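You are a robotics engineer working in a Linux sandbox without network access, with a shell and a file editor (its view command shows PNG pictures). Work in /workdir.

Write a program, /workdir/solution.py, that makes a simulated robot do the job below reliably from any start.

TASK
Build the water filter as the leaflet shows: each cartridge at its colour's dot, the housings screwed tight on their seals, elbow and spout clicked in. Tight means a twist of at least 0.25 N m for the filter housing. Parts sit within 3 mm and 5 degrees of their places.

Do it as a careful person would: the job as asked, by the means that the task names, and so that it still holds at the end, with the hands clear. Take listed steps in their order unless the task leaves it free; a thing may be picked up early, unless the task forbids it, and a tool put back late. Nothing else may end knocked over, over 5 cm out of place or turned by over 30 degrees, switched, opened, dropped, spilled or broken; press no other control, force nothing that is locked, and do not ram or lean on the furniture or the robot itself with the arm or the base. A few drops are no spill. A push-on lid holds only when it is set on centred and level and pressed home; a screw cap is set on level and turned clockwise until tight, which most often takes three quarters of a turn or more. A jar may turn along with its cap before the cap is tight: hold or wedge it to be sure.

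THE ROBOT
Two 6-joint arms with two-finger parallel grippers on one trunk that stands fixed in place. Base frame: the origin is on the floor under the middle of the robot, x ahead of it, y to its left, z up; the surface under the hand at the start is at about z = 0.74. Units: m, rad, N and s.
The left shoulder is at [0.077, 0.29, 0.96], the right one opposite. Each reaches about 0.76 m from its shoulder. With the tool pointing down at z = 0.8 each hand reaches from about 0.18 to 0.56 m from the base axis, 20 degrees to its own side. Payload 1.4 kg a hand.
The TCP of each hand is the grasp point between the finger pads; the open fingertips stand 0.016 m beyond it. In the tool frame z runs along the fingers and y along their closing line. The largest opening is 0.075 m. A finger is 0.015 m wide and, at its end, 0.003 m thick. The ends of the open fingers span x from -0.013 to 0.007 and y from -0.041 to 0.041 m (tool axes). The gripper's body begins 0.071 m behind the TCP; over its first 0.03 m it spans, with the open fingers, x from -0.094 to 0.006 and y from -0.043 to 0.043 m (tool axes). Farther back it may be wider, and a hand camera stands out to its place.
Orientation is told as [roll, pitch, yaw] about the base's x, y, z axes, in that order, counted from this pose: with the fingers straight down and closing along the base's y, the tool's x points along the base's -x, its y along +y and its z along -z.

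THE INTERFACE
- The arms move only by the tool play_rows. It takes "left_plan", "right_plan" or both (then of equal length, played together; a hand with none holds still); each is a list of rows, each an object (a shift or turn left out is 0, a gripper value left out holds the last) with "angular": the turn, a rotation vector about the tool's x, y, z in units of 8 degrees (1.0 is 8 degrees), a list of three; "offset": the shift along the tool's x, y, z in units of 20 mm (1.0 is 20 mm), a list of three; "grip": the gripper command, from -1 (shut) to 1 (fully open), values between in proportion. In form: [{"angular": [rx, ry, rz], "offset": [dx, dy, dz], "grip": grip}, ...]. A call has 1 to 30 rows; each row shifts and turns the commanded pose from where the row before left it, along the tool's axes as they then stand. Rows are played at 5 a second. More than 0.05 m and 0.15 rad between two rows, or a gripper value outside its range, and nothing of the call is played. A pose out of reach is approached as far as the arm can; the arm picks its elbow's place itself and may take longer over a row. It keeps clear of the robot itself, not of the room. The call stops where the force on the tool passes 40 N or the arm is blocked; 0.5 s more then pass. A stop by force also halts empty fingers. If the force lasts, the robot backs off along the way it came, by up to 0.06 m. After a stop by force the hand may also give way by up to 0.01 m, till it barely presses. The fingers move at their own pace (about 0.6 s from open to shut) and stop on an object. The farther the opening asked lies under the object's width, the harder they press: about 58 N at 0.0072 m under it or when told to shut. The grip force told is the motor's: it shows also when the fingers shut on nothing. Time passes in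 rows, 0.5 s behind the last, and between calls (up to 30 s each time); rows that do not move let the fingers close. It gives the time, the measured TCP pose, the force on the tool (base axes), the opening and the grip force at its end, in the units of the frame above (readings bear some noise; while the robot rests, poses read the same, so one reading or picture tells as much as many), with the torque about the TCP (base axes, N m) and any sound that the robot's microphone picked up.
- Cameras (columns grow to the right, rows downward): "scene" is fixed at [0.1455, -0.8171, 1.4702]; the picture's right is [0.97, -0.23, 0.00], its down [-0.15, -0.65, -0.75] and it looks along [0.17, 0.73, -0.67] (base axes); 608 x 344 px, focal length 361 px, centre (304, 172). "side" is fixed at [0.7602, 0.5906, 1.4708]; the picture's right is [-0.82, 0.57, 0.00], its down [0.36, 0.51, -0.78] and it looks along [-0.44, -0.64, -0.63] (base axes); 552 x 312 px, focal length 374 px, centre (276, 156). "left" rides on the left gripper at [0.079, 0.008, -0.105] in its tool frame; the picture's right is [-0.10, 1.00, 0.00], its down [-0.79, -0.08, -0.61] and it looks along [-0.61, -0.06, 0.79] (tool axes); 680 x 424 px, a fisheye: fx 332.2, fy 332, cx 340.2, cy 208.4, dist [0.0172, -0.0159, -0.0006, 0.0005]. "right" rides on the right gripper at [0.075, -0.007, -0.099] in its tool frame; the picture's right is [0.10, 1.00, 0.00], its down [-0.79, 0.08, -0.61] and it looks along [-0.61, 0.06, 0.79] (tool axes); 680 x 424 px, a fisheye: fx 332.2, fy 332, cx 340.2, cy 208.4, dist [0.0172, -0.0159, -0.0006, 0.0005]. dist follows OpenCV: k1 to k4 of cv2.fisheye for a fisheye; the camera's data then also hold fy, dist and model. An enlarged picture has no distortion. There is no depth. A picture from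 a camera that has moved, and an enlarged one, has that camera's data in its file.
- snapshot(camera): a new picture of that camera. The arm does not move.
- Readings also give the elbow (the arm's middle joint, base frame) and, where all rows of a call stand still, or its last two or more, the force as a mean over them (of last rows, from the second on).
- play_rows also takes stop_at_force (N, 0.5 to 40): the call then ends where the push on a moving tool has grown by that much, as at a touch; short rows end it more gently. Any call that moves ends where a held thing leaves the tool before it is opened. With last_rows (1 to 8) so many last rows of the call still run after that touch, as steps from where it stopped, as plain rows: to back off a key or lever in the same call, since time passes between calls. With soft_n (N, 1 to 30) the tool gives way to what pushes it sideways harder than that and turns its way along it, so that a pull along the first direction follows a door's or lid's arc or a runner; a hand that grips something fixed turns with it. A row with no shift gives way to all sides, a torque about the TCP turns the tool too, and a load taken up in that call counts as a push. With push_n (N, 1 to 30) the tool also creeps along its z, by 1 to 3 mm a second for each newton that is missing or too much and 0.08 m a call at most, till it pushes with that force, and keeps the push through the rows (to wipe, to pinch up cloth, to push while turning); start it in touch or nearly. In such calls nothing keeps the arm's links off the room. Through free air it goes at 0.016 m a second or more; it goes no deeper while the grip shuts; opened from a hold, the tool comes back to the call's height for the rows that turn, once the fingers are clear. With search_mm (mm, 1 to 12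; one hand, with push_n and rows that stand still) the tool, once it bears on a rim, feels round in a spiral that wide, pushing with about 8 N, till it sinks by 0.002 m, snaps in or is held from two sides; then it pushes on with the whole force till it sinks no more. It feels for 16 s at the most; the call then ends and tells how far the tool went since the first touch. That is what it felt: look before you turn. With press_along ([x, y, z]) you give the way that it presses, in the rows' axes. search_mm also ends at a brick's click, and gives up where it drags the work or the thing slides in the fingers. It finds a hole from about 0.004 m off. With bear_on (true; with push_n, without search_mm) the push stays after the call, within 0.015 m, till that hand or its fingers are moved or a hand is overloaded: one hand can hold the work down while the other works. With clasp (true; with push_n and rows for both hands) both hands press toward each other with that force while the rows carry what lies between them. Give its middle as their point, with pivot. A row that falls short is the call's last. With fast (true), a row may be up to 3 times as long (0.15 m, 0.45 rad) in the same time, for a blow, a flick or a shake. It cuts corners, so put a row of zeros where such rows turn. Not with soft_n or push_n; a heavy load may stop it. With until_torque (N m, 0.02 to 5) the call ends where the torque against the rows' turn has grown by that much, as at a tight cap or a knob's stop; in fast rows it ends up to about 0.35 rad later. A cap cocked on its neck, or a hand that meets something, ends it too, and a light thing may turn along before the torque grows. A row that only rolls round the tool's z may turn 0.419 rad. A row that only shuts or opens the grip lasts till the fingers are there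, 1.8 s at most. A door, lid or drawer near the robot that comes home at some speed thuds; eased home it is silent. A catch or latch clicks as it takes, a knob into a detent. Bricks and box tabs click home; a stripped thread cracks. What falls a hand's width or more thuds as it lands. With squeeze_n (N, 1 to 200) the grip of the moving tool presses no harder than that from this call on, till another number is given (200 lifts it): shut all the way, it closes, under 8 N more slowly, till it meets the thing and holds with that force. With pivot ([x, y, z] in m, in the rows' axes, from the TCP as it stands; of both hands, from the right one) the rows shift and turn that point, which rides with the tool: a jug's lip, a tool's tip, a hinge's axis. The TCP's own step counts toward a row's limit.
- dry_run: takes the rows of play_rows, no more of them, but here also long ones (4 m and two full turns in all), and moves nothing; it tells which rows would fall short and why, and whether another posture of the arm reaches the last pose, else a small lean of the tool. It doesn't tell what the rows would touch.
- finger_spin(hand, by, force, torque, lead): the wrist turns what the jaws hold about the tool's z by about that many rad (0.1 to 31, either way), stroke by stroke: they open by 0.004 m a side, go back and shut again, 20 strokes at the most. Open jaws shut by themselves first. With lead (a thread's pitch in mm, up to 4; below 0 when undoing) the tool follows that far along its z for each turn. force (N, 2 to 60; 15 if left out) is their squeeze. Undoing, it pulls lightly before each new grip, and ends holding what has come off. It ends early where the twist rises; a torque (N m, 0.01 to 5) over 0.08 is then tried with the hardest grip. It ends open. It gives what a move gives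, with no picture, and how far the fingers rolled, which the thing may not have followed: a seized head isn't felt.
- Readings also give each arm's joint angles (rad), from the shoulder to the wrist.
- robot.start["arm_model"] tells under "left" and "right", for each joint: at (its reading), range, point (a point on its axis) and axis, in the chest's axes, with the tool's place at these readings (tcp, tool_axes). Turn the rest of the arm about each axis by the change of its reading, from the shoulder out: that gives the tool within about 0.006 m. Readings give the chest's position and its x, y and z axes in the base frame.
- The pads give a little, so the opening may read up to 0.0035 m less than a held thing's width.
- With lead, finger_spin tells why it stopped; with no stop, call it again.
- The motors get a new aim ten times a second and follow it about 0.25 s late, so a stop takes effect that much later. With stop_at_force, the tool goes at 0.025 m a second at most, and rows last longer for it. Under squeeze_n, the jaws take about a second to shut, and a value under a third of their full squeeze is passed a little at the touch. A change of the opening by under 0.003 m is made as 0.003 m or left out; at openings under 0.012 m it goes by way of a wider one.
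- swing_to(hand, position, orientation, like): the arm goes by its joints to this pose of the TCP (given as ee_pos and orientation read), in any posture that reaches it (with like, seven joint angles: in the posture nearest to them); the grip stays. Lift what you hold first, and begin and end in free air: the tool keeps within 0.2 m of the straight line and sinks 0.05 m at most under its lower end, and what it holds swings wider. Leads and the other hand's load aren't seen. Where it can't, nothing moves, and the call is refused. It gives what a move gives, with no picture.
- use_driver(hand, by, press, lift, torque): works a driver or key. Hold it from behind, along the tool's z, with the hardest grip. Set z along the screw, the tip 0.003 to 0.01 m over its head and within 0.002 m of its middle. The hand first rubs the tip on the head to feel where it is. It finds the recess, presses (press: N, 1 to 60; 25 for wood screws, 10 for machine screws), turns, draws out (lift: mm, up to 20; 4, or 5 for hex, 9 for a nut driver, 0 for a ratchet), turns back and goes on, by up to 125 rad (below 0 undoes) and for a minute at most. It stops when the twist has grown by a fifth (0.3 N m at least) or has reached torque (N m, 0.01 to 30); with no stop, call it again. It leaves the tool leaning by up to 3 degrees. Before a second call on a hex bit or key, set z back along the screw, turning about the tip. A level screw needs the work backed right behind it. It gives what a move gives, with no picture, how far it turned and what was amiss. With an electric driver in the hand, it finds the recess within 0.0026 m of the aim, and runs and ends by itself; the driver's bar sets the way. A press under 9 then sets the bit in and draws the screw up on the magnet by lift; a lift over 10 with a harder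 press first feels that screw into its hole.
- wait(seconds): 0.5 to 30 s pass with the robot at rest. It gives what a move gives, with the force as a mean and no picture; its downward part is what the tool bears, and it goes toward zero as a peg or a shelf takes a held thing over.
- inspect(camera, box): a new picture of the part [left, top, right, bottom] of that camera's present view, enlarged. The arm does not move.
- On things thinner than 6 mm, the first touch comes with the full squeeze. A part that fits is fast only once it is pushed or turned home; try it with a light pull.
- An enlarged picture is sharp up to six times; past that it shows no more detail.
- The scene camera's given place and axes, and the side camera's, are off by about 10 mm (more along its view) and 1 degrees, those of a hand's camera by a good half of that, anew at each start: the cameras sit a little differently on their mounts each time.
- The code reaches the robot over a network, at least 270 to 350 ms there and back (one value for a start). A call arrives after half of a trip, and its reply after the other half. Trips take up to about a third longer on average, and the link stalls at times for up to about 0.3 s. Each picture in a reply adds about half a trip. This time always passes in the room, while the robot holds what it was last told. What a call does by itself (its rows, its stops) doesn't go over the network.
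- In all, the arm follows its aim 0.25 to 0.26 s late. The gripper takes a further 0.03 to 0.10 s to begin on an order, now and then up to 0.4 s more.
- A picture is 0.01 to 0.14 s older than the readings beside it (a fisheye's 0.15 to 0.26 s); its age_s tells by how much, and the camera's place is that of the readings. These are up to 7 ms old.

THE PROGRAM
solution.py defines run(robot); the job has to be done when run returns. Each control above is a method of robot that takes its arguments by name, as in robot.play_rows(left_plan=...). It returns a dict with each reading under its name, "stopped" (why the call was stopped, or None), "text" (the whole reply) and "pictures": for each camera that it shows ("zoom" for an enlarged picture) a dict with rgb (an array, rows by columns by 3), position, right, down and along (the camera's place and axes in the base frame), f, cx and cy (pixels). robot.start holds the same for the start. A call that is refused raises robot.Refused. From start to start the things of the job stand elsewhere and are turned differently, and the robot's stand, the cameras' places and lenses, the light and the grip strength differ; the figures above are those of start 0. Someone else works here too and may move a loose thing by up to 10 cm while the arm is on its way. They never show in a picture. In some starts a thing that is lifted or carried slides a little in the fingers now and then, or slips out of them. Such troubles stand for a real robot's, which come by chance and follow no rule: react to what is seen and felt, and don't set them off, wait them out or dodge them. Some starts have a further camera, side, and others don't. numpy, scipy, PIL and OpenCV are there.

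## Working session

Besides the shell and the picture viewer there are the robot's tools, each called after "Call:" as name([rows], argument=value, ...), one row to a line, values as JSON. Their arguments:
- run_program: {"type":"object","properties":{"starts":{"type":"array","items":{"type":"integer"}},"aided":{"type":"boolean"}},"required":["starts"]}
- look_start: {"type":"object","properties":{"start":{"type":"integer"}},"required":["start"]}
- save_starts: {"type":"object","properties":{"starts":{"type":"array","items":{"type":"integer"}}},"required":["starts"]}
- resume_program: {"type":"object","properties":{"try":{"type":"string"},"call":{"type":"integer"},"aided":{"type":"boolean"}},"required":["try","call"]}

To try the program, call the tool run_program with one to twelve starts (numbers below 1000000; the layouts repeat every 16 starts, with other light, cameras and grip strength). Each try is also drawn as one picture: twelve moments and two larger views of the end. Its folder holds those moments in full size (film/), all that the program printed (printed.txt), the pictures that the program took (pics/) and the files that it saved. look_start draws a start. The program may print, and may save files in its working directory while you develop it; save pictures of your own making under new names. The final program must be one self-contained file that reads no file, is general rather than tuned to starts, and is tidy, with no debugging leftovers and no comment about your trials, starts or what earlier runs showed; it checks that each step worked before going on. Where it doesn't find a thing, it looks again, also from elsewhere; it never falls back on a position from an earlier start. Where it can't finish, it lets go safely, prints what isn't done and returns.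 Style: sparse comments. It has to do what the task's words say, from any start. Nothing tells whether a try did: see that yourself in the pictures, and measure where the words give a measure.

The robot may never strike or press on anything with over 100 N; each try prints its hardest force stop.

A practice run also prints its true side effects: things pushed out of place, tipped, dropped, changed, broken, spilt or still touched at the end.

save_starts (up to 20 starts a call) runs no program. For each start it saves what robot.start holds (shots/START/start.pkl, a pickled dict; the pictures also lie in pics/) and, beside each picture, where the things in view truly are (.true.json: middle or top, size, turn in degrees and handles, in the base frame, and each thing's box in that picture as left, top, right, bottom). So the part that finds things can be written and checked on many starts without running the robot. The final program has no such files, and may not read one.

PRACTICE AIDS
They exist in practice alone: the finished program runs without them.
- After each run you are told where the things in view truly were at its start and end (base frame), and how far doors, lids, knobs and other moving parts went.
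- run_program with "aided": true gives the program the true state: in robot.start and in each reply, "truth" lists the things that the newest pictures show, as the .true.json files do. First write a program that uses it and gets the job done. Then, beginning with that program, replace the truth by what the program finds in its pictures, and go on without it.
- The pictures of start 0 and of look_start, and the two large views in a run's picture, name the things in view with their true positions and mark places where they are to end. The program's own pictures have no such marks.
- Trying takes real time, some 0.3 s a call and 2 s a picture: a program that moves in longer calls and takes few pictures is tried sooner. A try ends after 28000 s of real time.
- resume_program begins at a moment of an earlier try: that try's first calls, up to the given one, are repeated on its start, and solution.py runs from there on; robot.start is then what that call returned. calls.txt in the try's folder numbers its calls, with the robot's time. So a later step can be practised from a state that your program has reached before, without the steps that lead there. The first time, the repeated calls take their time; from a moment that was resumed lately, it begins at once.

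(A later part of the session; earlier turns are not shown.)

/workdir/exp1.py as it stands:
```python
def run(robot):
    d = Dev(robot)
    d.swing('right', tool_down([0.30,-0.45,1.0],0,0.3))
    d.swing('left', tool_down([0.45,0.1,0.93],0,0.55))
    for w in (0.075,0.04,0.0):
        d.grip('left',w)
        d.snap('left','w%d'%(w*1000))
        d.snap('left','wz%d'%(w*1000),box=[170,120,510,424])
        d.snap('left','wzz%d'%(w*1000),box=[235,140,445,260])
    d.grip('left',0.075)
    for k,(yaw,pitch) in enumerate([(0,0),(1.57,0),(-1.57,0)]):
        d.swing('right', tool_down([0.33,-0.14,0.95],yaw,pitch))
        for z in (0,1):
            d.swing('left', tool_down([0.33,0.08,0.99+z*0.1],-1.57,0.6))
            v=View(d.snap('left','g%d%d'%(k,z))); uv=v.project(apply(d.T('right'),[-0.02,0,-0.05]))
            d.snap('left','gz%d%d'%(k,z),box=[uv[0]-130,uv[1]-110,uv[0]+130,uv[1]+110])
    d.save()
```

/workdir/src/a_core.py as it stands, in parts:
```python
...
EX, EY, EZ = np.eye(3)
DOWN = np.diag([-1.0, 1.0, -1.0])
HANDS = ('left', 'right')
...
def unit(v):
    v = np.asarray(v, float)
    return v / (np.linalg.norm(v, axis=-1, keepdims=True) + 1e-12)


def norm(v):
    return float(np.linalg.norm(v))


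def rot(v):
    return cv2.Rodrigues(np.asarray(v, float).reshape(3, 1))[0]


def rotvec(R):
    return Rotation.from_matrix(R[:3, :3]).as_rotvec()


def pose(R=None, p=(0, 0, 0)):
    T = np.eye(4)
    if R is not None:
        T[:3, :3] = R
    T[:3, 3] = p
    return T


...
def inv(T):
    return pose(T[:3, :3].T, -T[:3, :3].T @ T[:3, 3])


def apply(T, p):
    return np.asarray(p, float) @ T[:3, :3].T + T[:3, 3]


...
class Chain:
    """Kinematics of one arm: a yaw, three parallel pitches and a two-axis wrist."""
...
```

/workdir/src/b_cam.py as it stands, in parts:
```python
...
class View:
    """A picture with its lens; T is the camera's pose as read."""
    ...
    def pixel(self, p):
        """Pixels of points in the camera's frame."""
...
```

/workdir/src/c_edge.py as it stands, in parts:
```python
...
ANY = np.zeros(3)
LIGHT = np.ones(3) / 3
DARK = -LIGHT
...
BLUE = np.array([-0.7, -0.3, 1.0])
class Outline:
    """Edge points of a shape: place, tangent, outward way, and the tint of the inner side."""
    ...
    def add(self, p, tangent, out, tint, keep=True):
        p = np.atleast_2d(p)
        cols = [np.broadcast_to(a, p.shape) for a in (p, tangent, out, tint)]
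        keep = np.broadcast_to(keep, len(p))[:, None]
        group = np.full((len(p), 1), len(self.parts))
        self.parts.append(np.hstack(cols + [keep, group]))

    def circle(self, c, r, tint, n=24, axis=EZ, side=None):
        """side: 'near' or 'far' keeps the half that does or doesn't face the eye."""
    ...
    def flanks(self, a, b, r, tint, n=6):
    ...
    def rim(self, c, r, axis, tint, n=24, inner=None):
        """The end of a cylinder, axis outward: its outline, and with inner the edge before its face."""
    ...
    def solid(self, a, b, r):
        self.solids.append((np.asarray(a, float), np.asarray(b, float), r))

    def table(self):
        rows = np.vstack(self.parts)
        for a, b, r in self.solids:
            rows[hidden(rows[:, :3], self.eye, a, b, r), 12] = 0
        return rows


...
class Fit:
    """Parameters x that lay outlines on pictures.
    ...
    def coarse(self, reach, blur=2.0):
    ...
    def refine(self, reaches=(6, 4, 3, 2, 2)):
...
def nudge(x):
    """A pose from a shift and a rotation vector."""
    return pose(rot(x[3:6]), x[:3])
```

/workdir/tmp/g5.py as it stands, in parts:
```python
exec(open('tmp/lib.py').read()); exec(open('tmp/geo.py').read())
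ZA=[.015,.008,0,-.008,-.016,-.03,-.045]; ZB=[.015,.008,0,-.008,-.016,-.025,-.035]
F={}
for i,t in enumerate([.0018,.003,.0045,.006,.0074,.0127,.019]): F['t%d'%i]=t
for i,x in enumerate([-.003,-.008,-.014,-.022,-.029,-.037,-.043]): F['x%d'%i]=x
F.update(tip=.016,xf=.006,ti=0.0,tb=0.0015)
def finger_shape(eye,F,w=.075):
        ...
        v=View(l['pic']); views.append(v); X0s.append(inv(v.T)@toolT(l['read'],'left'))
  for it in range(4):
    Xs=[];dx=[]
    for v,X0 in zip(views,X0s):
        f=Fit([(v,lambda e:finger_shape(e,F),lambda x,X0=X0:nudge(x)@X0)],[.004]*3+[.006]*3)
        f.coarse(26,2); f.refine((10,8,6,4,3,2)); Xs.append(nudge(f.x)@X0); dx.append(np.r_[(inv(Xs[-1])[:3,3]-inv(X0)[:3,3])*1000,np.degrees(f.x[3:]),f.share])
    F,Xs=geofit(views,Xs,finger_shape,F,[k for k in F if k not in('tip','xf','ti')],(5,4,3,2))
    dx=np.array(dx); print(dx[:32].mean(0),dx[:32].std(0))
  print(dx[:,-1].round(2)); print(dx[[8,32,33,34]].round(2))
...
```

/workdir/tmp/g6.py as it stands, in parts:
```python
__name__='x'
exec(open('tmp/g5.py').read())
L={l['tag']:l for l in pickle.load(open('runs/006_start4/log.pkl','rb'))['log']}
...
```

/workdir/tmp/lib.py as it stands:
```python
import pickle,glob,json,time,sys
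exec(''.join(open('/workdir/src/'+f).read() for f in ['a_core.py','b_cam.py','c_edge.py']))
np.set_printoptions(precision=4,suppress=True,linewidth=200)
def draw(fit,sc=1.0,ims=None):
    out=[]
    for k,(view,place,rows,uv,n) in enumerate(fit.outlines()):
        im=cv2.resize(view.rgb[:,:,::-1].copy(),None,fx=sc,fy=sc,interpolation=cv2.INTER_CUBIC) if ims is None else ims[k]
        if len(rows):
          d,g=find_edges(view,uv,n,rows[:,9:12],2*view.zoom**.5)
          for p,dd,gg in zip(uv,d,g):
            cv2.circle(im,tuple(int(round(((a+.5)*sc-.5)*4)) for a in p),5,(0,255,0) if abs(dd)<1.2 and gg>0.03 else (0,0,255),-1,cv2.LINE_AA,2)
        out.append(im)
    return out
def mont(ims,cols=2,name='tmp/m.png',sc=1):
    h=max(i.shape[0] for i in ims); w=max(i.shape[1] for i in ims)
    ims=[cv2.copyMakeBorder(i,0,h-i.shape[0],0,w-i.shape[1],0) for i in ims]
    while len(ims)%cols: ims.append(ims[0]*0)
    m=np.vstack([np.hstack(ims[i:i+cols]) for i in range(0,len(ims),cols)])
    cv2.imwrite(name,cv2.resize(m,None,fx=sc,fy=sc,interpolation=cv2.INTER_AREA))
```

View /workdir/tmp/m.png

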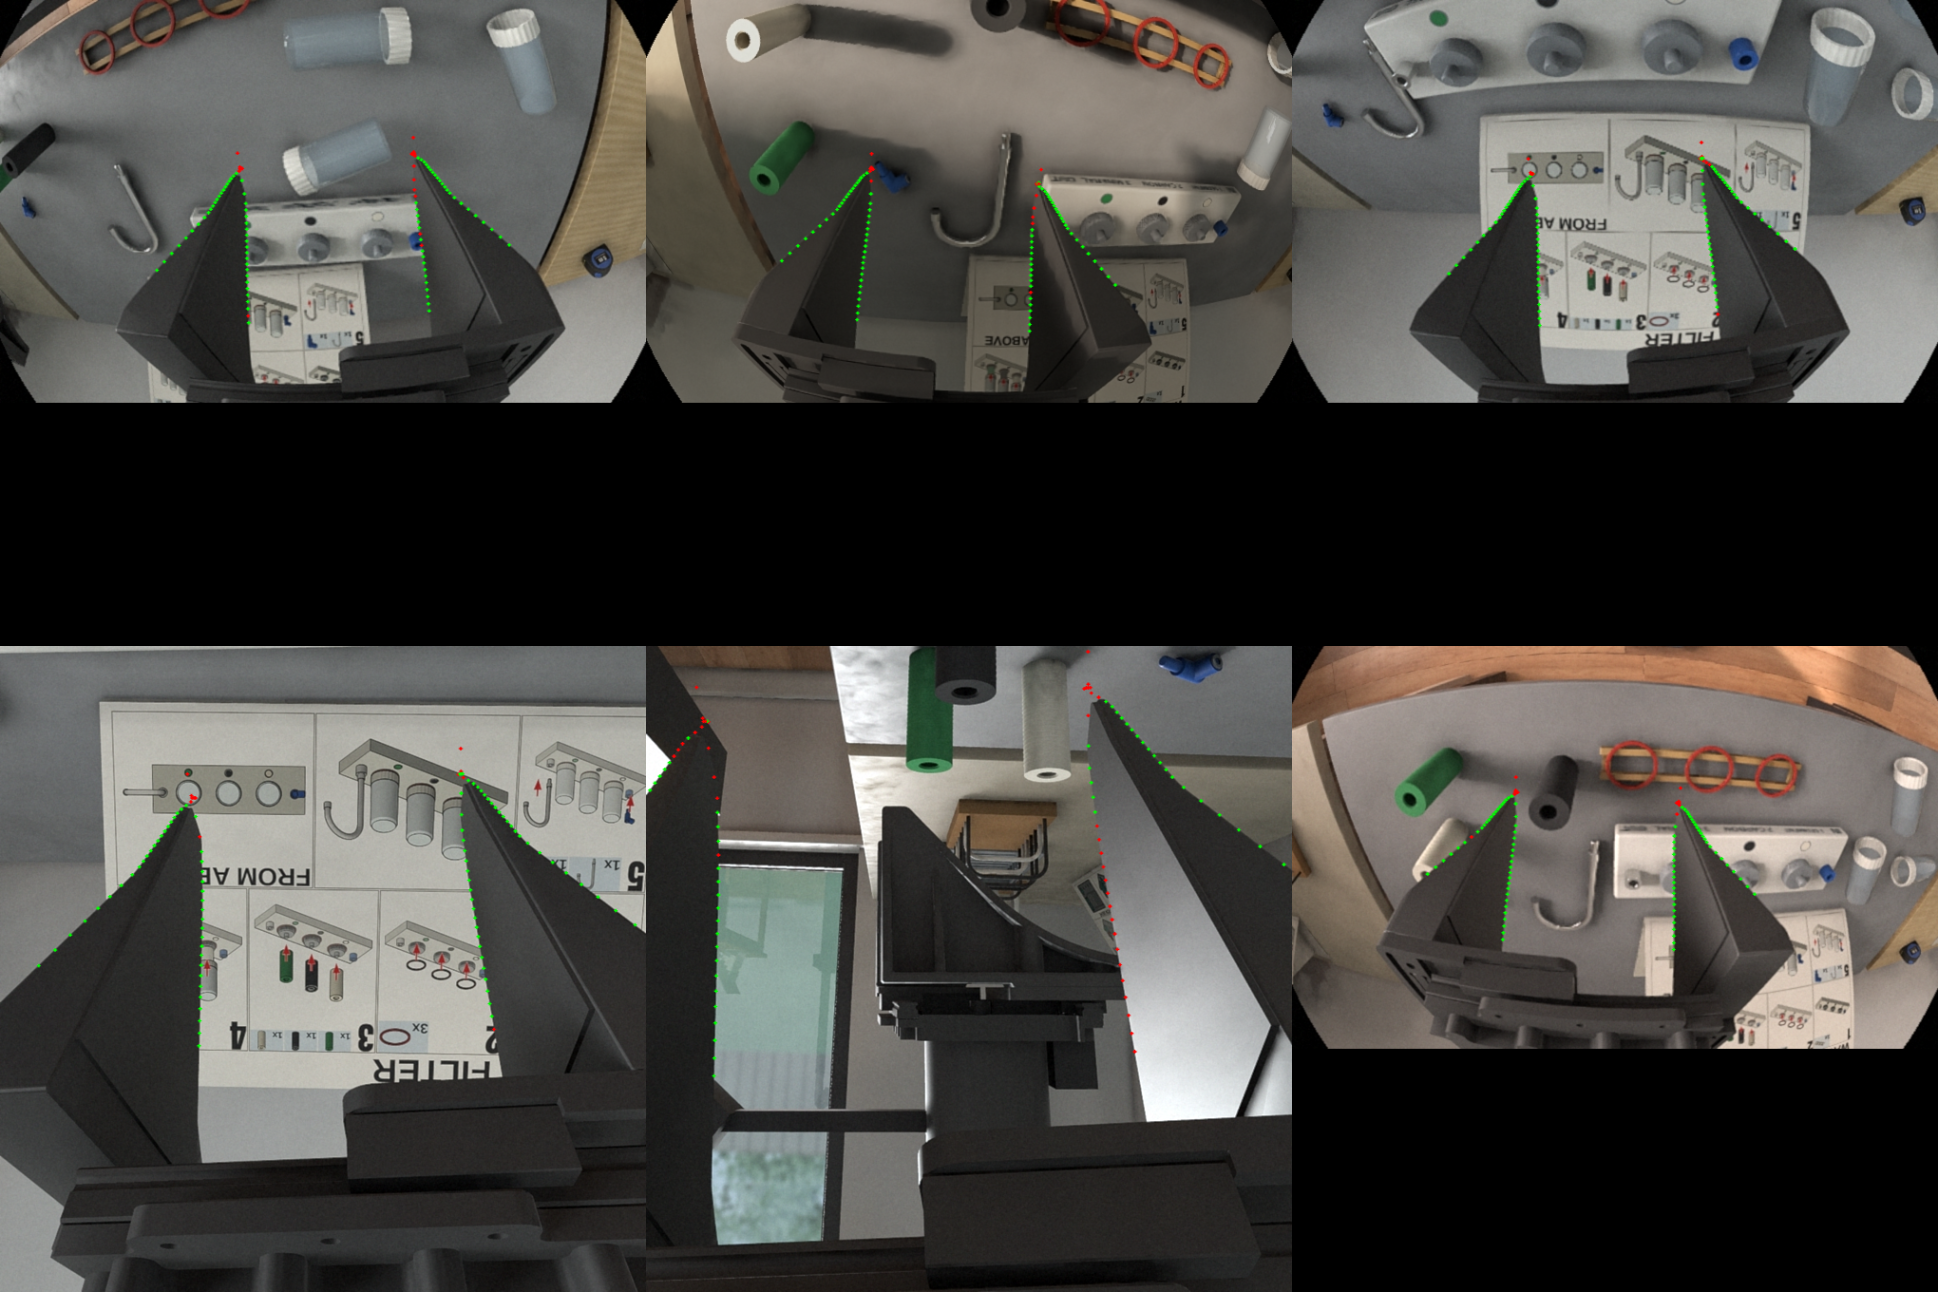

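```bash
cd /workdir; python3 - <<'EOF'
s=open('tmp/g5.py').read()
s=s.replace("ZA=[.015,.008,0,-.008,-.016,-.03,-.045]; ZB=[.015,.008,0,-.008,-.016,-.025,-.035]","ZA=[.015,.011,.003,-.005,-.013,-.027,-.042]; ZB=[.0145,.011,.003,-.005,-.013,-.022,-.032]")
s=s.replace("[.0018,.003,.0045,.006,.0074,.0127,.019]","[.0024,.0033,.00475,.00626,.00766,.0135,.020]").replace("[-.003,-.008,-.014,-.022,-.029,-.037,-.043]","[-.005,-.008,-.0156,-.0227,-.0288,-.0359,-.0437]").replace("tip=.016","tip=.0155")
s=s.replace("not in('tip','xf','ti')","not in('t4','xf','ti','x0')").replace("f.coarse(26,2)","f.coarse(32,2)").replace("[.004]*3+[.006]*3","[.005]*3+[.006]*3").replace("range(4):\n    Xs","range(2):\n    Xs")
s=s.replace("print(dx[:32].mean(0),dx[:32].std(0))","k=dx[:32][dx[:32,-1]>.6]; print(len(k),k.mean(0),k.std(0))")
open('tmp/g5.py','w').write(s)
EOF
python3 tmp/g5.py | sed 's/np.float64//g'
```

```text
0.936 {'t0': (2.21), 't1': (3.31), 't2': (4.71), 't3': (6.12), 't4': 7.66, 't5': (13.6), 't6': (19.89), 'x0': -5.0, 'x1': (-8.66), 'x2': (-17.28), 'x3': (-23.97), 'x4': (-30.16), 'x5': (-37.28), 'x6': (-45.06), 'tip': (15.36), 'xf': 6.0, 'ti': 0.0, 'tb': (1.74)}
31 [-0.1644 -0.2389  0.488   0.0378 -0.0423 -0.0433  0.9462] [4.8978 3.9461 6.1481 0.1273 0.1098 0.2027 0.0561]
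0.935 {'t0': (2.29), 't1': (3.35), 't2': (4.73), 't3': (6.13), 't4': 7.66, 't5': (13.57), 't6': (19.83), 'x0': -5.0, 'x1': (-8.77), 'x2': (-17.46), 'x3': (-24.19), 'x4': (-30.47), 'x5': (-37.65), 'x6': (-45.57), 'tip': (15.48), 'xf': 6.0, 'ti': 0.0, 'tb': (1.82)}
31 [-0.3646 -0.2454  1.0864  0.0487 -0.0479 -0.0493  0.9564] [4.9096 3.9447 6.1935 0.14   0.1142 0.2331 0.0507]
[0.95 0.48 1.   0.98 0.95 0.92 1.   1.   0.93 0.95 1.   0.92 1.   0.98 0.84 1.   0.98 0.92 0.92 0.93 0.99 0.95 0.99 0.96 1.   0.77 0.95 0.92 1.   0.99 0.94 1.   0.97 0.98 0.58]
[[-1.61 -1.45  6.69 -0.26 -0.04 -0.08  0.93]
 [-1.38 -1.28  6.54 -0.28 -0.01 -0.13  0.97]
 [-1.42 -1.38  6.26 -0.37 -0.01 -0.11  0.98]
 [-1.77 -1.96  6.3  -0.19 -0.13 -0.22  0.58]]
```

```bash
cd /workdir; cat > src/d_shapes.py <<'EOF'


# ---------------------------------------------------------------- the parts

PLATE = np.array([0.175, 0.055, 0.028])
SEATS = np.array([[-0.092, 0.008, 0], [0, 0.008, 0], [0.092, 0.008, 0]])
PORTS = {'elbow': np.array([-0.152, 0.008, 0]), 'spout': np.array([0.152, 0.008, 0])}
BOSS_R, BOSS_TOP, PEG_R, PEG_TOP = 0.0237, 0.042, 0.0068, 0.06
PORT_R, PORT_TOP, DOT_Y = 0.0108, 0.046, -0.038

# Finger: depth z, thickness, and how far it flares away from the camera.
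FINGER = np.array([[0.0154, 0.0022, -0.005], [0.011, 0.0033, -0.0087], [0.003, 0.0047, -0.0173],
                   [-0.005, 0.0061, -0.024], [-0.013, 0.0077, -0.0302], [-0.027, 0.0136, -0.0412],
                   [-0.042, 0.0199, -0.06], [-0.056, 0.026, -0.097], [-0.071, 0.027, -0.097]])
FINGER_FRONT = 0.006


def finger_outline(eye, width):
    o = Outline(eye)
    z = np.linspace(0.0135, -0.04, 30)
    at = lambda z, col: np.interp(-z, -FINGER[:, 0], FINGER[:, col])
    for s in (1, -1):
        front = np.stack([0 * z + FINGER_FRONT, s * (width / 2 + at(z, 1)), z], 1)
        far = np.stack([at(z, 2), s * (width / 2 + 0.035 * (0.016 - z)), z], 1)[:24]
        o.add(front, unit(np.gradient(front, axis=0)), s * EY, DARK)
        o.add(far, unit(np.gradient(far, axis=0)), -s * EY, DARK)
        o.add([[0.005, s * (width / 2 + t), FINGER[0, 0]] for t in np.linspace(0.0006, 0.0016, 4)], EY, EZ, DARK)
    return o.table()


def block(view, X, corners, grow=3):
    """Notes that the hull of these points hides what lies behind it."""
    p = apply(X, corners)
    if p[:, 2].min() < 0.005:
        return
    mask = np.zeros((view.h, view.w), np.uint8)
    hull = cv2.convexHull(np.clip(view.pixel(p), -3000, 3000).astype(np.int32))
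    cv2.fillConvexPoly(mask, hull, 1)
    cv2.polylines(mask, [hull], True, 1, int(2 * grow * view.zoom) + 1)
    depth = np.linalg.norm(p, axis=1).mean() - 0.012
    view.blocked = np.where(mask > 0, np.minimum(view.blocked, depth), view.blocked)


def block_gripper(view, X, width):
    for s in (1, -1):
        for pair in zip(FINGER[:-1], FINGER[1:]):
            block(view, X, [[x, s * (width / 2 + y), z] for z, t, far in pair
                            for x in (FINGER_FRONT, far) for y in (0, t)])
    for y in np.arange(-0.06, 0.06, 0.02):
        block(view, X, [[x, y + d, z] for x in (0.008, -0.09) for d in (0, 0.02) for z in (-0.056, -0.095)])


def plate_edges(o):
    half, bevel = PLATE * [1, 1, 0.5], 0.005
    middle = EZ * half[2]
    for a, n in ((0, 30), (1, 10)):
        b, axis = 1 - a, np.eye(3)[a]
        for sb in (1, -1):
            for sz in (1, -1):
                p = np.zeros((n, 3))
                p[:, a] = np.linspace(-1, 1, n) * (half[a] - 0.012)
                p[:, b], p[:, 2] = sb * (half[b] - bevel), sz * (half[2] - bevel)
                e = (o.eye - middle - p[0]) * (1 - axis)
                k = min(bevel / norm(e), 1.0)
                outs = [k * unit(e) + s * np.sqrt(1 - k * k) * np.cross(axis, unit(e)) for s in (1, -1)]
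                out = max(outs, key=lambda v: min(v[b] * sb, v[2] * sz))
                o.add(p + middle + bevel * out, axis, out, LIGHT, min(out[b] * sb, out[2] * sz) >= 0)


def base_outline(eye):
    o = Outline(eye)
    plate_edges(o)
    top = EZ * PLATE[2]
    for seat in SEATS:
        o.circle([seat[0], DOT_Y, PLATE[2]], 0.0085, DARK, 14)
        o.rim(seat + EZ * BOSS_TOP, BOSS_R - 0.0005, EZ, ANY, 24)
        o.flanks(seat + top, seat + EZ * BOSS_TOP, BOSS_R, DARK, 3)
        o.rim(seat + top, BOSS_R - 0.0003, -EZ, DARK, 24)
        o.solid(seat + top, seat + EZ * BOSS_TOP, BOSS_R - 0.001)
        o.solid(seat + top, seat + EZ * PEG_TOP, PEG_R)
    for name, tint in (('elbow', BLUE), ('spout', ANY)):
        port = PORTS[name]
        o.rim(port + EZ * PORT_TOP, PORT_R, EZ, tint, 20)
        o.flanks(port + top, port + EZ * PORT_TOP, PORT_R, tint, 4)
        o.rim(port + top, PORT_R, -EZ, tint, 20)
        o.solid(port + top, port + EZ * PORT_TOP, PORT_R - 0.0005)
    return o.table()
EOF
sed -i "s/'c_edge.py'\]/'c_edge.py','d_shapes.py']/" tmp/lib.py
cat >> tmp/lib.py <<'EOF'
def toolT(d,h): return pose(Rotation.from_euler('xyz',d[h+'_orientation']).as_matrix()@DOWN,d[h+'_ee_pos'])
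EOF
cat > tmp/e1.py <<'EOF'
exec(open('tmp/lib.py').read())
out={}
for run in sys.argv[1:]:
    D=pickle.load(open(run+'/log.pkl','rb')); L=D['log']
    b=[t for l in L for t in l['truth'] if 'base' in t['name']][0]
    B=pose(rot(EZ*np.radians(b['yaw'])),b['centre'][:2]+[.74])
    for h in HANDS:
        ls=[l for l in L if l['cam']==h and l['tag']=='base']
        vs=[View(l['pic']) for l in ls]
        X0=inv(vs[0].T)@toolT(ls[0]['read'],h)
        f=Fit([(v,lambda e:finger_outline(e,.075),lambda x:nudge(x)@X0) for v in vs[:6]],[.005]*3+[.006]*3)
        f.coarse(36,2); f.refine((10,8,6,4,3,2)); M=nudge(f.x)@X0
        print(run,h,f.x,f.share)
        rec=[]; ims=[]
        for l,v in zip(ls,vs):
            block_gripper(v,M,.075)
            T=toolT(l['read'],h); X1=M@inv(T)@B
            g=Fit([(v,base_outline,lambda x:nudge(x)@X1)],[.008]*3+[.06]*3)
            sc=g.coarse(36,3); g.refine((10,8,6,4,3,2,2))
            X=nudge(g.x)@X1; Tt=B@inv(X)@M
            q=np.array(l['read'][h+'_joint angles'])[Chain.USED]
            sd=np.sqrt(np.diag(np.linalg.inv(g.info)))
            if run==sys.argv[1]: print('  ',q.round(2),((Tt[:3,3]-T[:3,3])*1000).round(1),np.degrees(rotvec(Tt[:3,:3]@T[:3,:3].T)).round(2),round(g.share,2),g.count,(sd*1000).round(1))
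            rec.append(dict(q=q,T=T,X=X,info=g.info,share=g.share,cmd=l['cmd'][h],read=l['read']))
        out[run,h]=dict(rec=rec,M=M,B=B,model=D['model'][h])
pickle.dump(out,open('tmp/cal.pkl','wb'))
EOF
time python3 tmp/e1.py runs/004_start{7,1,2,13}
```

```text
runs/004_start7 left [ 0.005  -0.007  -0.0058  0.0152  0.0032  0.0017] 0.9745298875631758
   [1.33 0.72 1.3  1.19 2.41 1.48] [ 0.   2.3 -9.5] [0.43 0.24 1.04] 0.87 240 [2.3 2.  0.9 6.3 6.1 2.4]
   [1.04 0.34 1.82 0.55 2.1  0.74] [-0.8  2.2 -7.7] [0.32 0.88 0.46] 0.88 236 [1.5 1.5 0.7 5.6 4.4 2.3]
   [0.43 0.87 0.9  1.35 1.23 1.52] [ 0.5  3.  -3.5] [0.03 0.29 1.45] 0.82 141 [ 4.5  3.4  1.4 12.2 15.3  4.6]
   [0.75 0.62 1.44 0.79 1.63 0.75] [-1.6  2.  -6.7] [0.22 0.76 0.99] 0.91 230 [0.9 1.3 0.4 5.7 3.  1.6]
   [ 0.3   0.28  1.96  0.55  0.93 -0.74] [-3.1  1.1 -2.7] [-0.13  1.08  0.8 ] 0.87 216 [1.2 1.5 1.  3.7 2.8 6.3]
   [ 0.57  0.78  1.02  1.18  1.26 -0.35] [-1.   3.3 -4. ] [0.4  0.96 1.35] 0.9 180 [2.1 1.8 0.9 6.2 5.7 7.3]
   [ 0.37  0.61  1.37  1.07  1.05 -0.9 ] [-2.4  2.6 -3. ] [0.07 1.05 1.27] 0.93 222 [1.5 1.1 0.8 3.1 3.3 7.2]
   [0.62 0.84 1.01 1.18 1.41 1.04] [-0.2  2.3 -5.4] [0.38 0.29 1.5 ] 0.84 219 [1.3 2.  0.7 7.9 4.3 1.9]
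   [ 0.73  0.18  2.19  0.09  1.51 -0.3 ] [-0.9  3.6 -7. ] [0.05 1.03 0.66] 0.88 181 [1.2 1.4 0.7 4.7 3.6 5.2]
   [0.78 0.47 1.48 0.92 1.62 1.15] [-0.7  2.7 -5.9] [0.22 0.45 1.17] 0.89 224 [1.6 2.1 0.7 7.3 4.7 2. ]
   [0.97 0.62 1.05 1.29 1.88 0.57] [-2.   0.4 -7.7] [0.57 0.4  1.41] 0.89 237 [2.4 2.7 1.  8.1 6.1 3.1]
   [1.05 0.44 1.81 0.51 2.16 1.1 ] [ 0.9  4.1 -8.3] [0.35 0.58 0.78] 0.89 239 [1.1 1.3 0.5 5.2 3.7 1.6]
   [0.57 0.3  1.78 0.7  1.32 0.09] [-2.7  1.6 -5.1] [0.2  0.7  1.11] 0.96 214 [1.5 1.9 0.6 5.9 4.4 4.3]
   [0.98 0.47 1.48 0.94 1.95 1.56] [ 0.3  2.9 -7. ] [0.32 0.62 1.14] 0.9 203 [1.7 2.  0.8 6.7 4.8 2.7]
   [ 0.83  0.68  1.3   0.9   1.69 -0.26] [-2.8  2.  -7.4] [0.39 0.26 1.17] 0.83 155 [2.2 1.6 0.7 5.8 7.  5.9]
   [0.64 0.69 1.11 1.19 1.53 1.38] [-2.1  0.  -6. ] [0.47 0.22 1.3 ] 0.78 158 [ 2.3  3.   1.3 11.1  7.1  3.8]
runs/004_start7 right [-0.0025  0.0023  0.0101 -0.0025 -0.0064 -0.0007] 0.985559380363487
   [1.22 0.53 1.73 0.92 2.43 1.55] [ 0.7 -1.  -2.5] [ 0.21 -1.86  0.35] 0.77 237 [2.1 1.8 0.8 6.  6.1 2.5]
   [0.68 0.76 1.02 1.28 1.67 0.01] [ 0.9 -1.6 -3.5] [-0.82 -1.31 -0.43] 0.84 203 [1.9 2.4 0.8 8.4 5.7 3.9]
   [ 0.46  0.58  1.1   1.31  1.38 -0.18] [ 0.6 -1.1 -3. ] [-1.41 -0.8  -0.59] 0.86 227 [2.5 3.  1.1 8.9 5.7 6. ]
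   [ 0.48  0.21  1.76  0.81  1.37 -0.29] [-0.6 -1.9 -3.2] [-1.2  -0.83 -0.71] 0.9 218 [1.7 2.1 0.7 6.4 4.2 5.5]
   [0.57 0.79 1.06 1.21 1.61 0.71] [ 0.5 -0.9 -3.9] [-0.76 -1.36 -0.36] 0.85 262 [1.1 1.8 0.7 7.2 3.4 1.6]
   [0.77 0.78 1.02 1.38 1.76 0.62] [-0.4  1.9 -5.1] [-0.72 -1.65 -0.09] 0.87 251 [1.6 2.3 0.6 7.7 4.9 1.6]
   [ 0.49  0.19  1.79  0.8   1.42 -0.1 ] [-0.9 -0.8 -3.3] [-1.15 -0.89 -0.57] 0.9 246 [1.6 2.2 0.7 6.5 4.1 4.6]
   [0.91 0.68 1.03 1.43 1.86 1.7 ] [-0.4 -0.3 -4.4] [-0.26 -1.9  -0.06] 0.94 216 [2.2 2.6 0.8 7.6 5.7 4.4]
   [0.81 0.02 1.96 0.71 1.81 0.04] [-1.4 -0.2 -2.1] [-0.69 -0.99 -0.48] 0.89 222 [2.  2.6 0.8 7.2 5.  3.9]
   [0.61 0.3  1.67 0.92 1.66 1.58] [-1.1 -1.5 -3.3] [-0.44 -1.58 -0.07] 0.84 174 [3.  2.8 1.  9.1 8.6 4.3]
   [0.52 0.35 1.57 1.   1.45 1.15] [-1.3 -1.2 -4.5] [-0.72 -1.33 -0.19] 0.9 219 [2.5 2.9 1.  9.  7.  2.5]
   [0.68 0.55 1.17 1.33 1.67 1.62] [-0.8 -1.3 -3.8] [-0.29 -1.62 -0.21] 0.83 216 [3.1 2.9 1.  8.5 7.7 5.2]
   [ 0.81 -0.09  2.41  0.21  1.82  0.02] [-0.9 -2.9 -1.4] [-0.48 -0.69 -0.7 ] 0.83 209 [1.6 1.8 0.6 5.8 4.6 3.6]
   [0.28 0.41 1.48 1.14 1.14 1.21] [ 0.2  2.  -2. ] [-1.72 -0.28 -0.27] 0.84 229 [ 4.   3.5  1.5 10.3 11.   2.7]
   [ 0.74  0.77  1.14  1.12  1.68 -0.42] [ 0.9 -1.7 -1.9] [-1.01 -0.49 -0.32] 0.77 159 [2.6 1.9 0.7 7.  8.8 5.9]
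   [0.79 0.69 1.15 1.26 1.88 1.37] [ 0.4 -0.8 -4.6] [-0.49 -1.77 -0.19] 0.89 245 [1.4 1.8 0.6 6.3 4.2 3.1]
runs/004_start1 left [ 0.0041  0.0039 -0.0008  0.0002 -0.0002 -0.0007] 0.9015906084941866
runs/004_start1 right [-0.003   0.0001  0.0087  0.0072 -0.0072 -0.0104] 0.9870689655172413
runs/004_start2 left [-0.0006 -0.0062 -0.0056  0.008  -0.0021 -0.0016] 0.9544011548760627
runs/004_start2 right [-0.0073  0.0072 -0.0037  0.0009 -0.0042  0.0022] 0.9551332785415909
runs/004_start13 left [-0.0023 -0.     -0.0063  0.0061 -0.0063 -0.01  ] 0.992816091954023
runs/004_start13 right [ 0.0014 -0.002   0.      0.0152 -0.0033  0.0065] 0.9850315168466951
real	0m10.574s
user	0m10.595s
sys	0m0.488s
```

```bash
cd /workdir; ls; wc -l src/*.py tmp/*.py exp1.py; cat src/a_core.py src/b_cam.py
```

```text
exp1.py
pics
runs
shots
solution.py
src
start0
tmp
  128 src/a_core.py
   66 src/b_cam.py
  211 src/c_edge.py
   87 src/d_shapes.py
   58 src/dev0.py
   26 tmp/e1.py
   13 tmp/g1.py
   39 tmp/g2.py
   21 tmp/g3.py
    4 tmp/g4.py
   39 tmp/g5.py
   25 tmp/g6.py
   21 tmp/geo.py
   20 tmp/lib.py
   10 tmp/mont.py
   18 tmp/t1.py
   15 tmp/t2.py
   17 exp1.py
  818 total
import numpy as np
import cv2
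from scipy.spatial.transform import Rotation

TABLE = 0.74
EX, EY, EZ = np.eye(3)
DOWN = np.diag([-1.0, 1.0, -1.0])
HANDS = ('left', 'right')


# ---------------------------------------------------------------- geometry

def unit(v):
    v = np.asarray(v, float)
    return v / (np.linalg.norm(v, axis=-1, keepdims=True) + 1e-12)


def norm(v):
    return float(np.linalg.norm(v))


def rot(v):
    return cv2.Rodrigues(np.asarray(v, float).reshape(3, 1))[0]


def rotvec(R):
    return Rotation.from_matrix(R[:3, :3]).as_rotvec()


def pose(R=None, p=(0, 0, 0)):
    T = np.eye(4)
    if R is not None:
        T[:3, :3] = R
    T[:3, 3] = p
    return T


def shift(x=0.0, y=0.0, z=0.0):
    return pose(None, (x, y, z))


def inv(T):
    return pose(T[:3, :3].T, -T[:3, :3].T @ T[:3, 3])


def apply(T, p):
    return np.asarray(p, float) @ T[:3, :3].T + T[:3, 3]


def wrap(a):
    return (a + np.pi) % (2 * np.pi) - np.pi


def tool_down(p, yaw=0.0, pitch=0.0):
    """Fingers down; a positive pitch swings them forward, away from the camera."""
    return pose(rot(EZ * yaw) @ rot(-EY * pitch) @ DOWN, p)


def blend(A, B, t):
    R = A[:3, :3] @ rot(t * rotvec(A[:3, :3].T @ B[:3, :3]))
    return pose(R, A[:3, 3] + t * (B[:3, 3] - A[:3, 3]))


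def angle_about(axis, a, b):
    a = a - axis * (axis @ a)
    b = b - axis * (axis @ b)
    return float(np.arctan2(axis @ np.cross(a, b), a @ b))


class Chain:
    """Kinematics of one arm: a yaw, three parallel pitches and a two-axis wrist."""
    USED = [0, 1, 3, 4, 5, 6]

    def __init__(self, model, chest):
        pick = lambda key: np.array(model[key], float)[self.USED]
        self.q0, self.limits = pick('at'), pick('range')
        self.point = apply(chest, pick('point'))
        self.axis = unit(pick('axis') @ chest[:3, :3].T)
        R = Rotation.from_matrix(np.array(model['tool_axes']).T).as_matrix()
        self.home = chest @ pose(R, model['tcp'])
        self.wrist = self.point[5] + self.axis[5] * (self.axis[5] @ (self.point[4] - self.point[5]))

    def turn(self, i, by):
        R = rot(self.axis[i] * by)
        return pose(R, self.point[i] - R @ self.point[i])

    def frames(self, q):
        out, T = [], np.eye(4)
        for i in range(6):
            T = T @ self.turn(i, q[i] - self.q0[i])
            out.append(T)
        return out

    def fk(self, q):
        return self.frames(q)[-1] @ self.home

    def ik(self, T):
        """Elbow-up joint angles, or None where the pose is too far away."""
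        ax, pt = self.axis, self.point
        G = T @ inv(self.home)
        d = np.zeros(6)
        d[0] = angle_about(ax[0], self.wrist - pt[0], apply(G, self.wrist) - pt[0])
        G = self.turn(0, -d[0]) @ G
        z, n = G[:3, :3] @ ax[5], ax[1]
        side = np.cross(ax[4], ax[5])
        d[4] = np.sign(side @ n) * (np.arcsin(np.clip(z @ n, -1, 1)) - np.arcsin(ax[5] @ n))
        total = angle_about(n, rot(ax[4] * d[4]) @ ax[5], z)
        R = rot(n * total)
        d[5] = angle_about(ax[5], ax[4], (R @ rot(ax[4] * d[4])).T @ G[:3, :3] @ ax[4])
        flat = lambda v: v - n * (n @ v)
        goal = flat(apply(G, self.wrist) + R @ (pt[3] - self.wrist) - pt[1])
        upper, fore = flat(pt[2] - pt[1]), flat(pt[3] - pt[2])
        c = (goal @ goal - upper @ upper - fore @ fore) / (2 * norm(upper) * norm(fore))
        if abs(c) > 1:
            return None
        bend = angle_about(n, upper, fore)
        d[2] = np.sign(bend) * np.arccos(c) - bend
        d[1] = angle_about(n, upper + rot(n * d[2]) @ fore, goal)
        d[3] = total - d[1] - d[2]
        mid = self.limits.mean(1)
        return mid + wrap(self.q0 + d - mid)

    def margin(self, T):
        """Least distance of a joint from its end (rad); negative where out of reach."""
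        q = self.ik(T)
        if q is None:
            return -1.0
        return float(min((q - self.limits[:, 0]).min(), (self.limits[:, 1] - q).min()))


# ---------------------------------------------------------------- pictures

class View:
    """A picture with its lens; T is the camera's pose as read."""

    def __init__(self, pic):
        self.rgb = np.asarray(pic['rgb'])
        self.h, self.w = self.rgb.shape[:2]
        self.f = np.array([pic['f'], pic.get('fy', pic['f'])], float)
        self.c = np.array([pic['cx'], pic['cy']], float) - CENTRE_SHIFT
        self.k = np.array(pic['dist'], float) if pic.get('model') == 'fisheye' else None
        R = np.array([pic['right'], pic['down'], pic['along']], float).T
        self.T = pose(Rotation.from_matrix(R).as_matrix(), pic['position'])
        self.zoom = max(1.0, self.f[0] / 332) if self.k is None else 1.0
        self.soft = cv2.GaussianBlur(self.rgb.astype(np.float32), (0, 0), 0.7)
        self.blocked = np.full((self.h, self.w), 9.0, np.float32)
        self.cache = {}

    def slopes(self, blur):
        if blur not in self.cache:
            img = cv2.GaussianBlur(self.soft, (0, 0), blur)
            gx, gy = (cv2.Sobel(img, cv2.CV_32F, a, 1 - a, scale=blur / 4) for a in (1, 0))
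            self.cache[blur] = gx, gy, img.mean(2)
        return self.cache[blur]

    def clear(self, uv, depth):
        """Whether points lie in the picture and nothing known stands before them."""
        u, v = np.round(uv[..., 0]).astype(int), np.round(uv[..., 1]).astype(int)
        ok = (u > 2) & (v > 2) & (u < self.w - 3) & (v < self.h - 3)
        if self.k is not None:
            ok &= np.linalg.norm(uv - self.c, axis=-1) < 1.06 * self.f[0]
        return ok & (depth < self.blocked[np.clip(v, 0, self.h - 1), np.clip(u, 0, self.w - 1)])

    def bend(self, th):
        t = th * th
        return th * (1 + t * (self.k[0] + t * (self.k[1] + t * (self.k[2] + t * self.k[3]))))

    def pixel(self, p):
        """Pixels of points in the camera's frame."""
        if self.k is None:
            return self.c + self.f * p[..., :2] / np.maximum(p[..., 2:], 1e-4)
        r = np.hypot(p[..., 0], p[..., 1]) + 1e-12
        th = np.arctan2(r, p[..., 2])
        d = np.where(th < 1.4, self.bend(np.minimum(th, 1.4)), 3.0)
        return self.c + self.f * p[..., :2] * (d / r)[..., None]

    def ray(self, uv):
        m = (np.asarray(uv, float) - self.c) / self.f
        if self.k is None:
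            return unit(np.concatenate([m, np.ones_like(m[..., :1])], -1))
        d = np.linalg.norm(m, axis=-1, keepdims=True) + 1e-12
        th = d.copy()
        for _ in range(6):
            th = th + (d - self.bend(th))
        return np.concatenate([m / d * np.sin(th), np.cos(th)], -1)

    def project(self, p):
        return self.pixel(apply(inv(self.T), p))

    def on_plane(self, uv, z):
        d = self.ray(uv) @ self.T[:3, :3].T
        return self.T[:3, 3] + d * (z - self.T[2, 3]) / np.minimum(d[..., 2:], -1e-3)

CENTRE_SHIFT = 0.5
```

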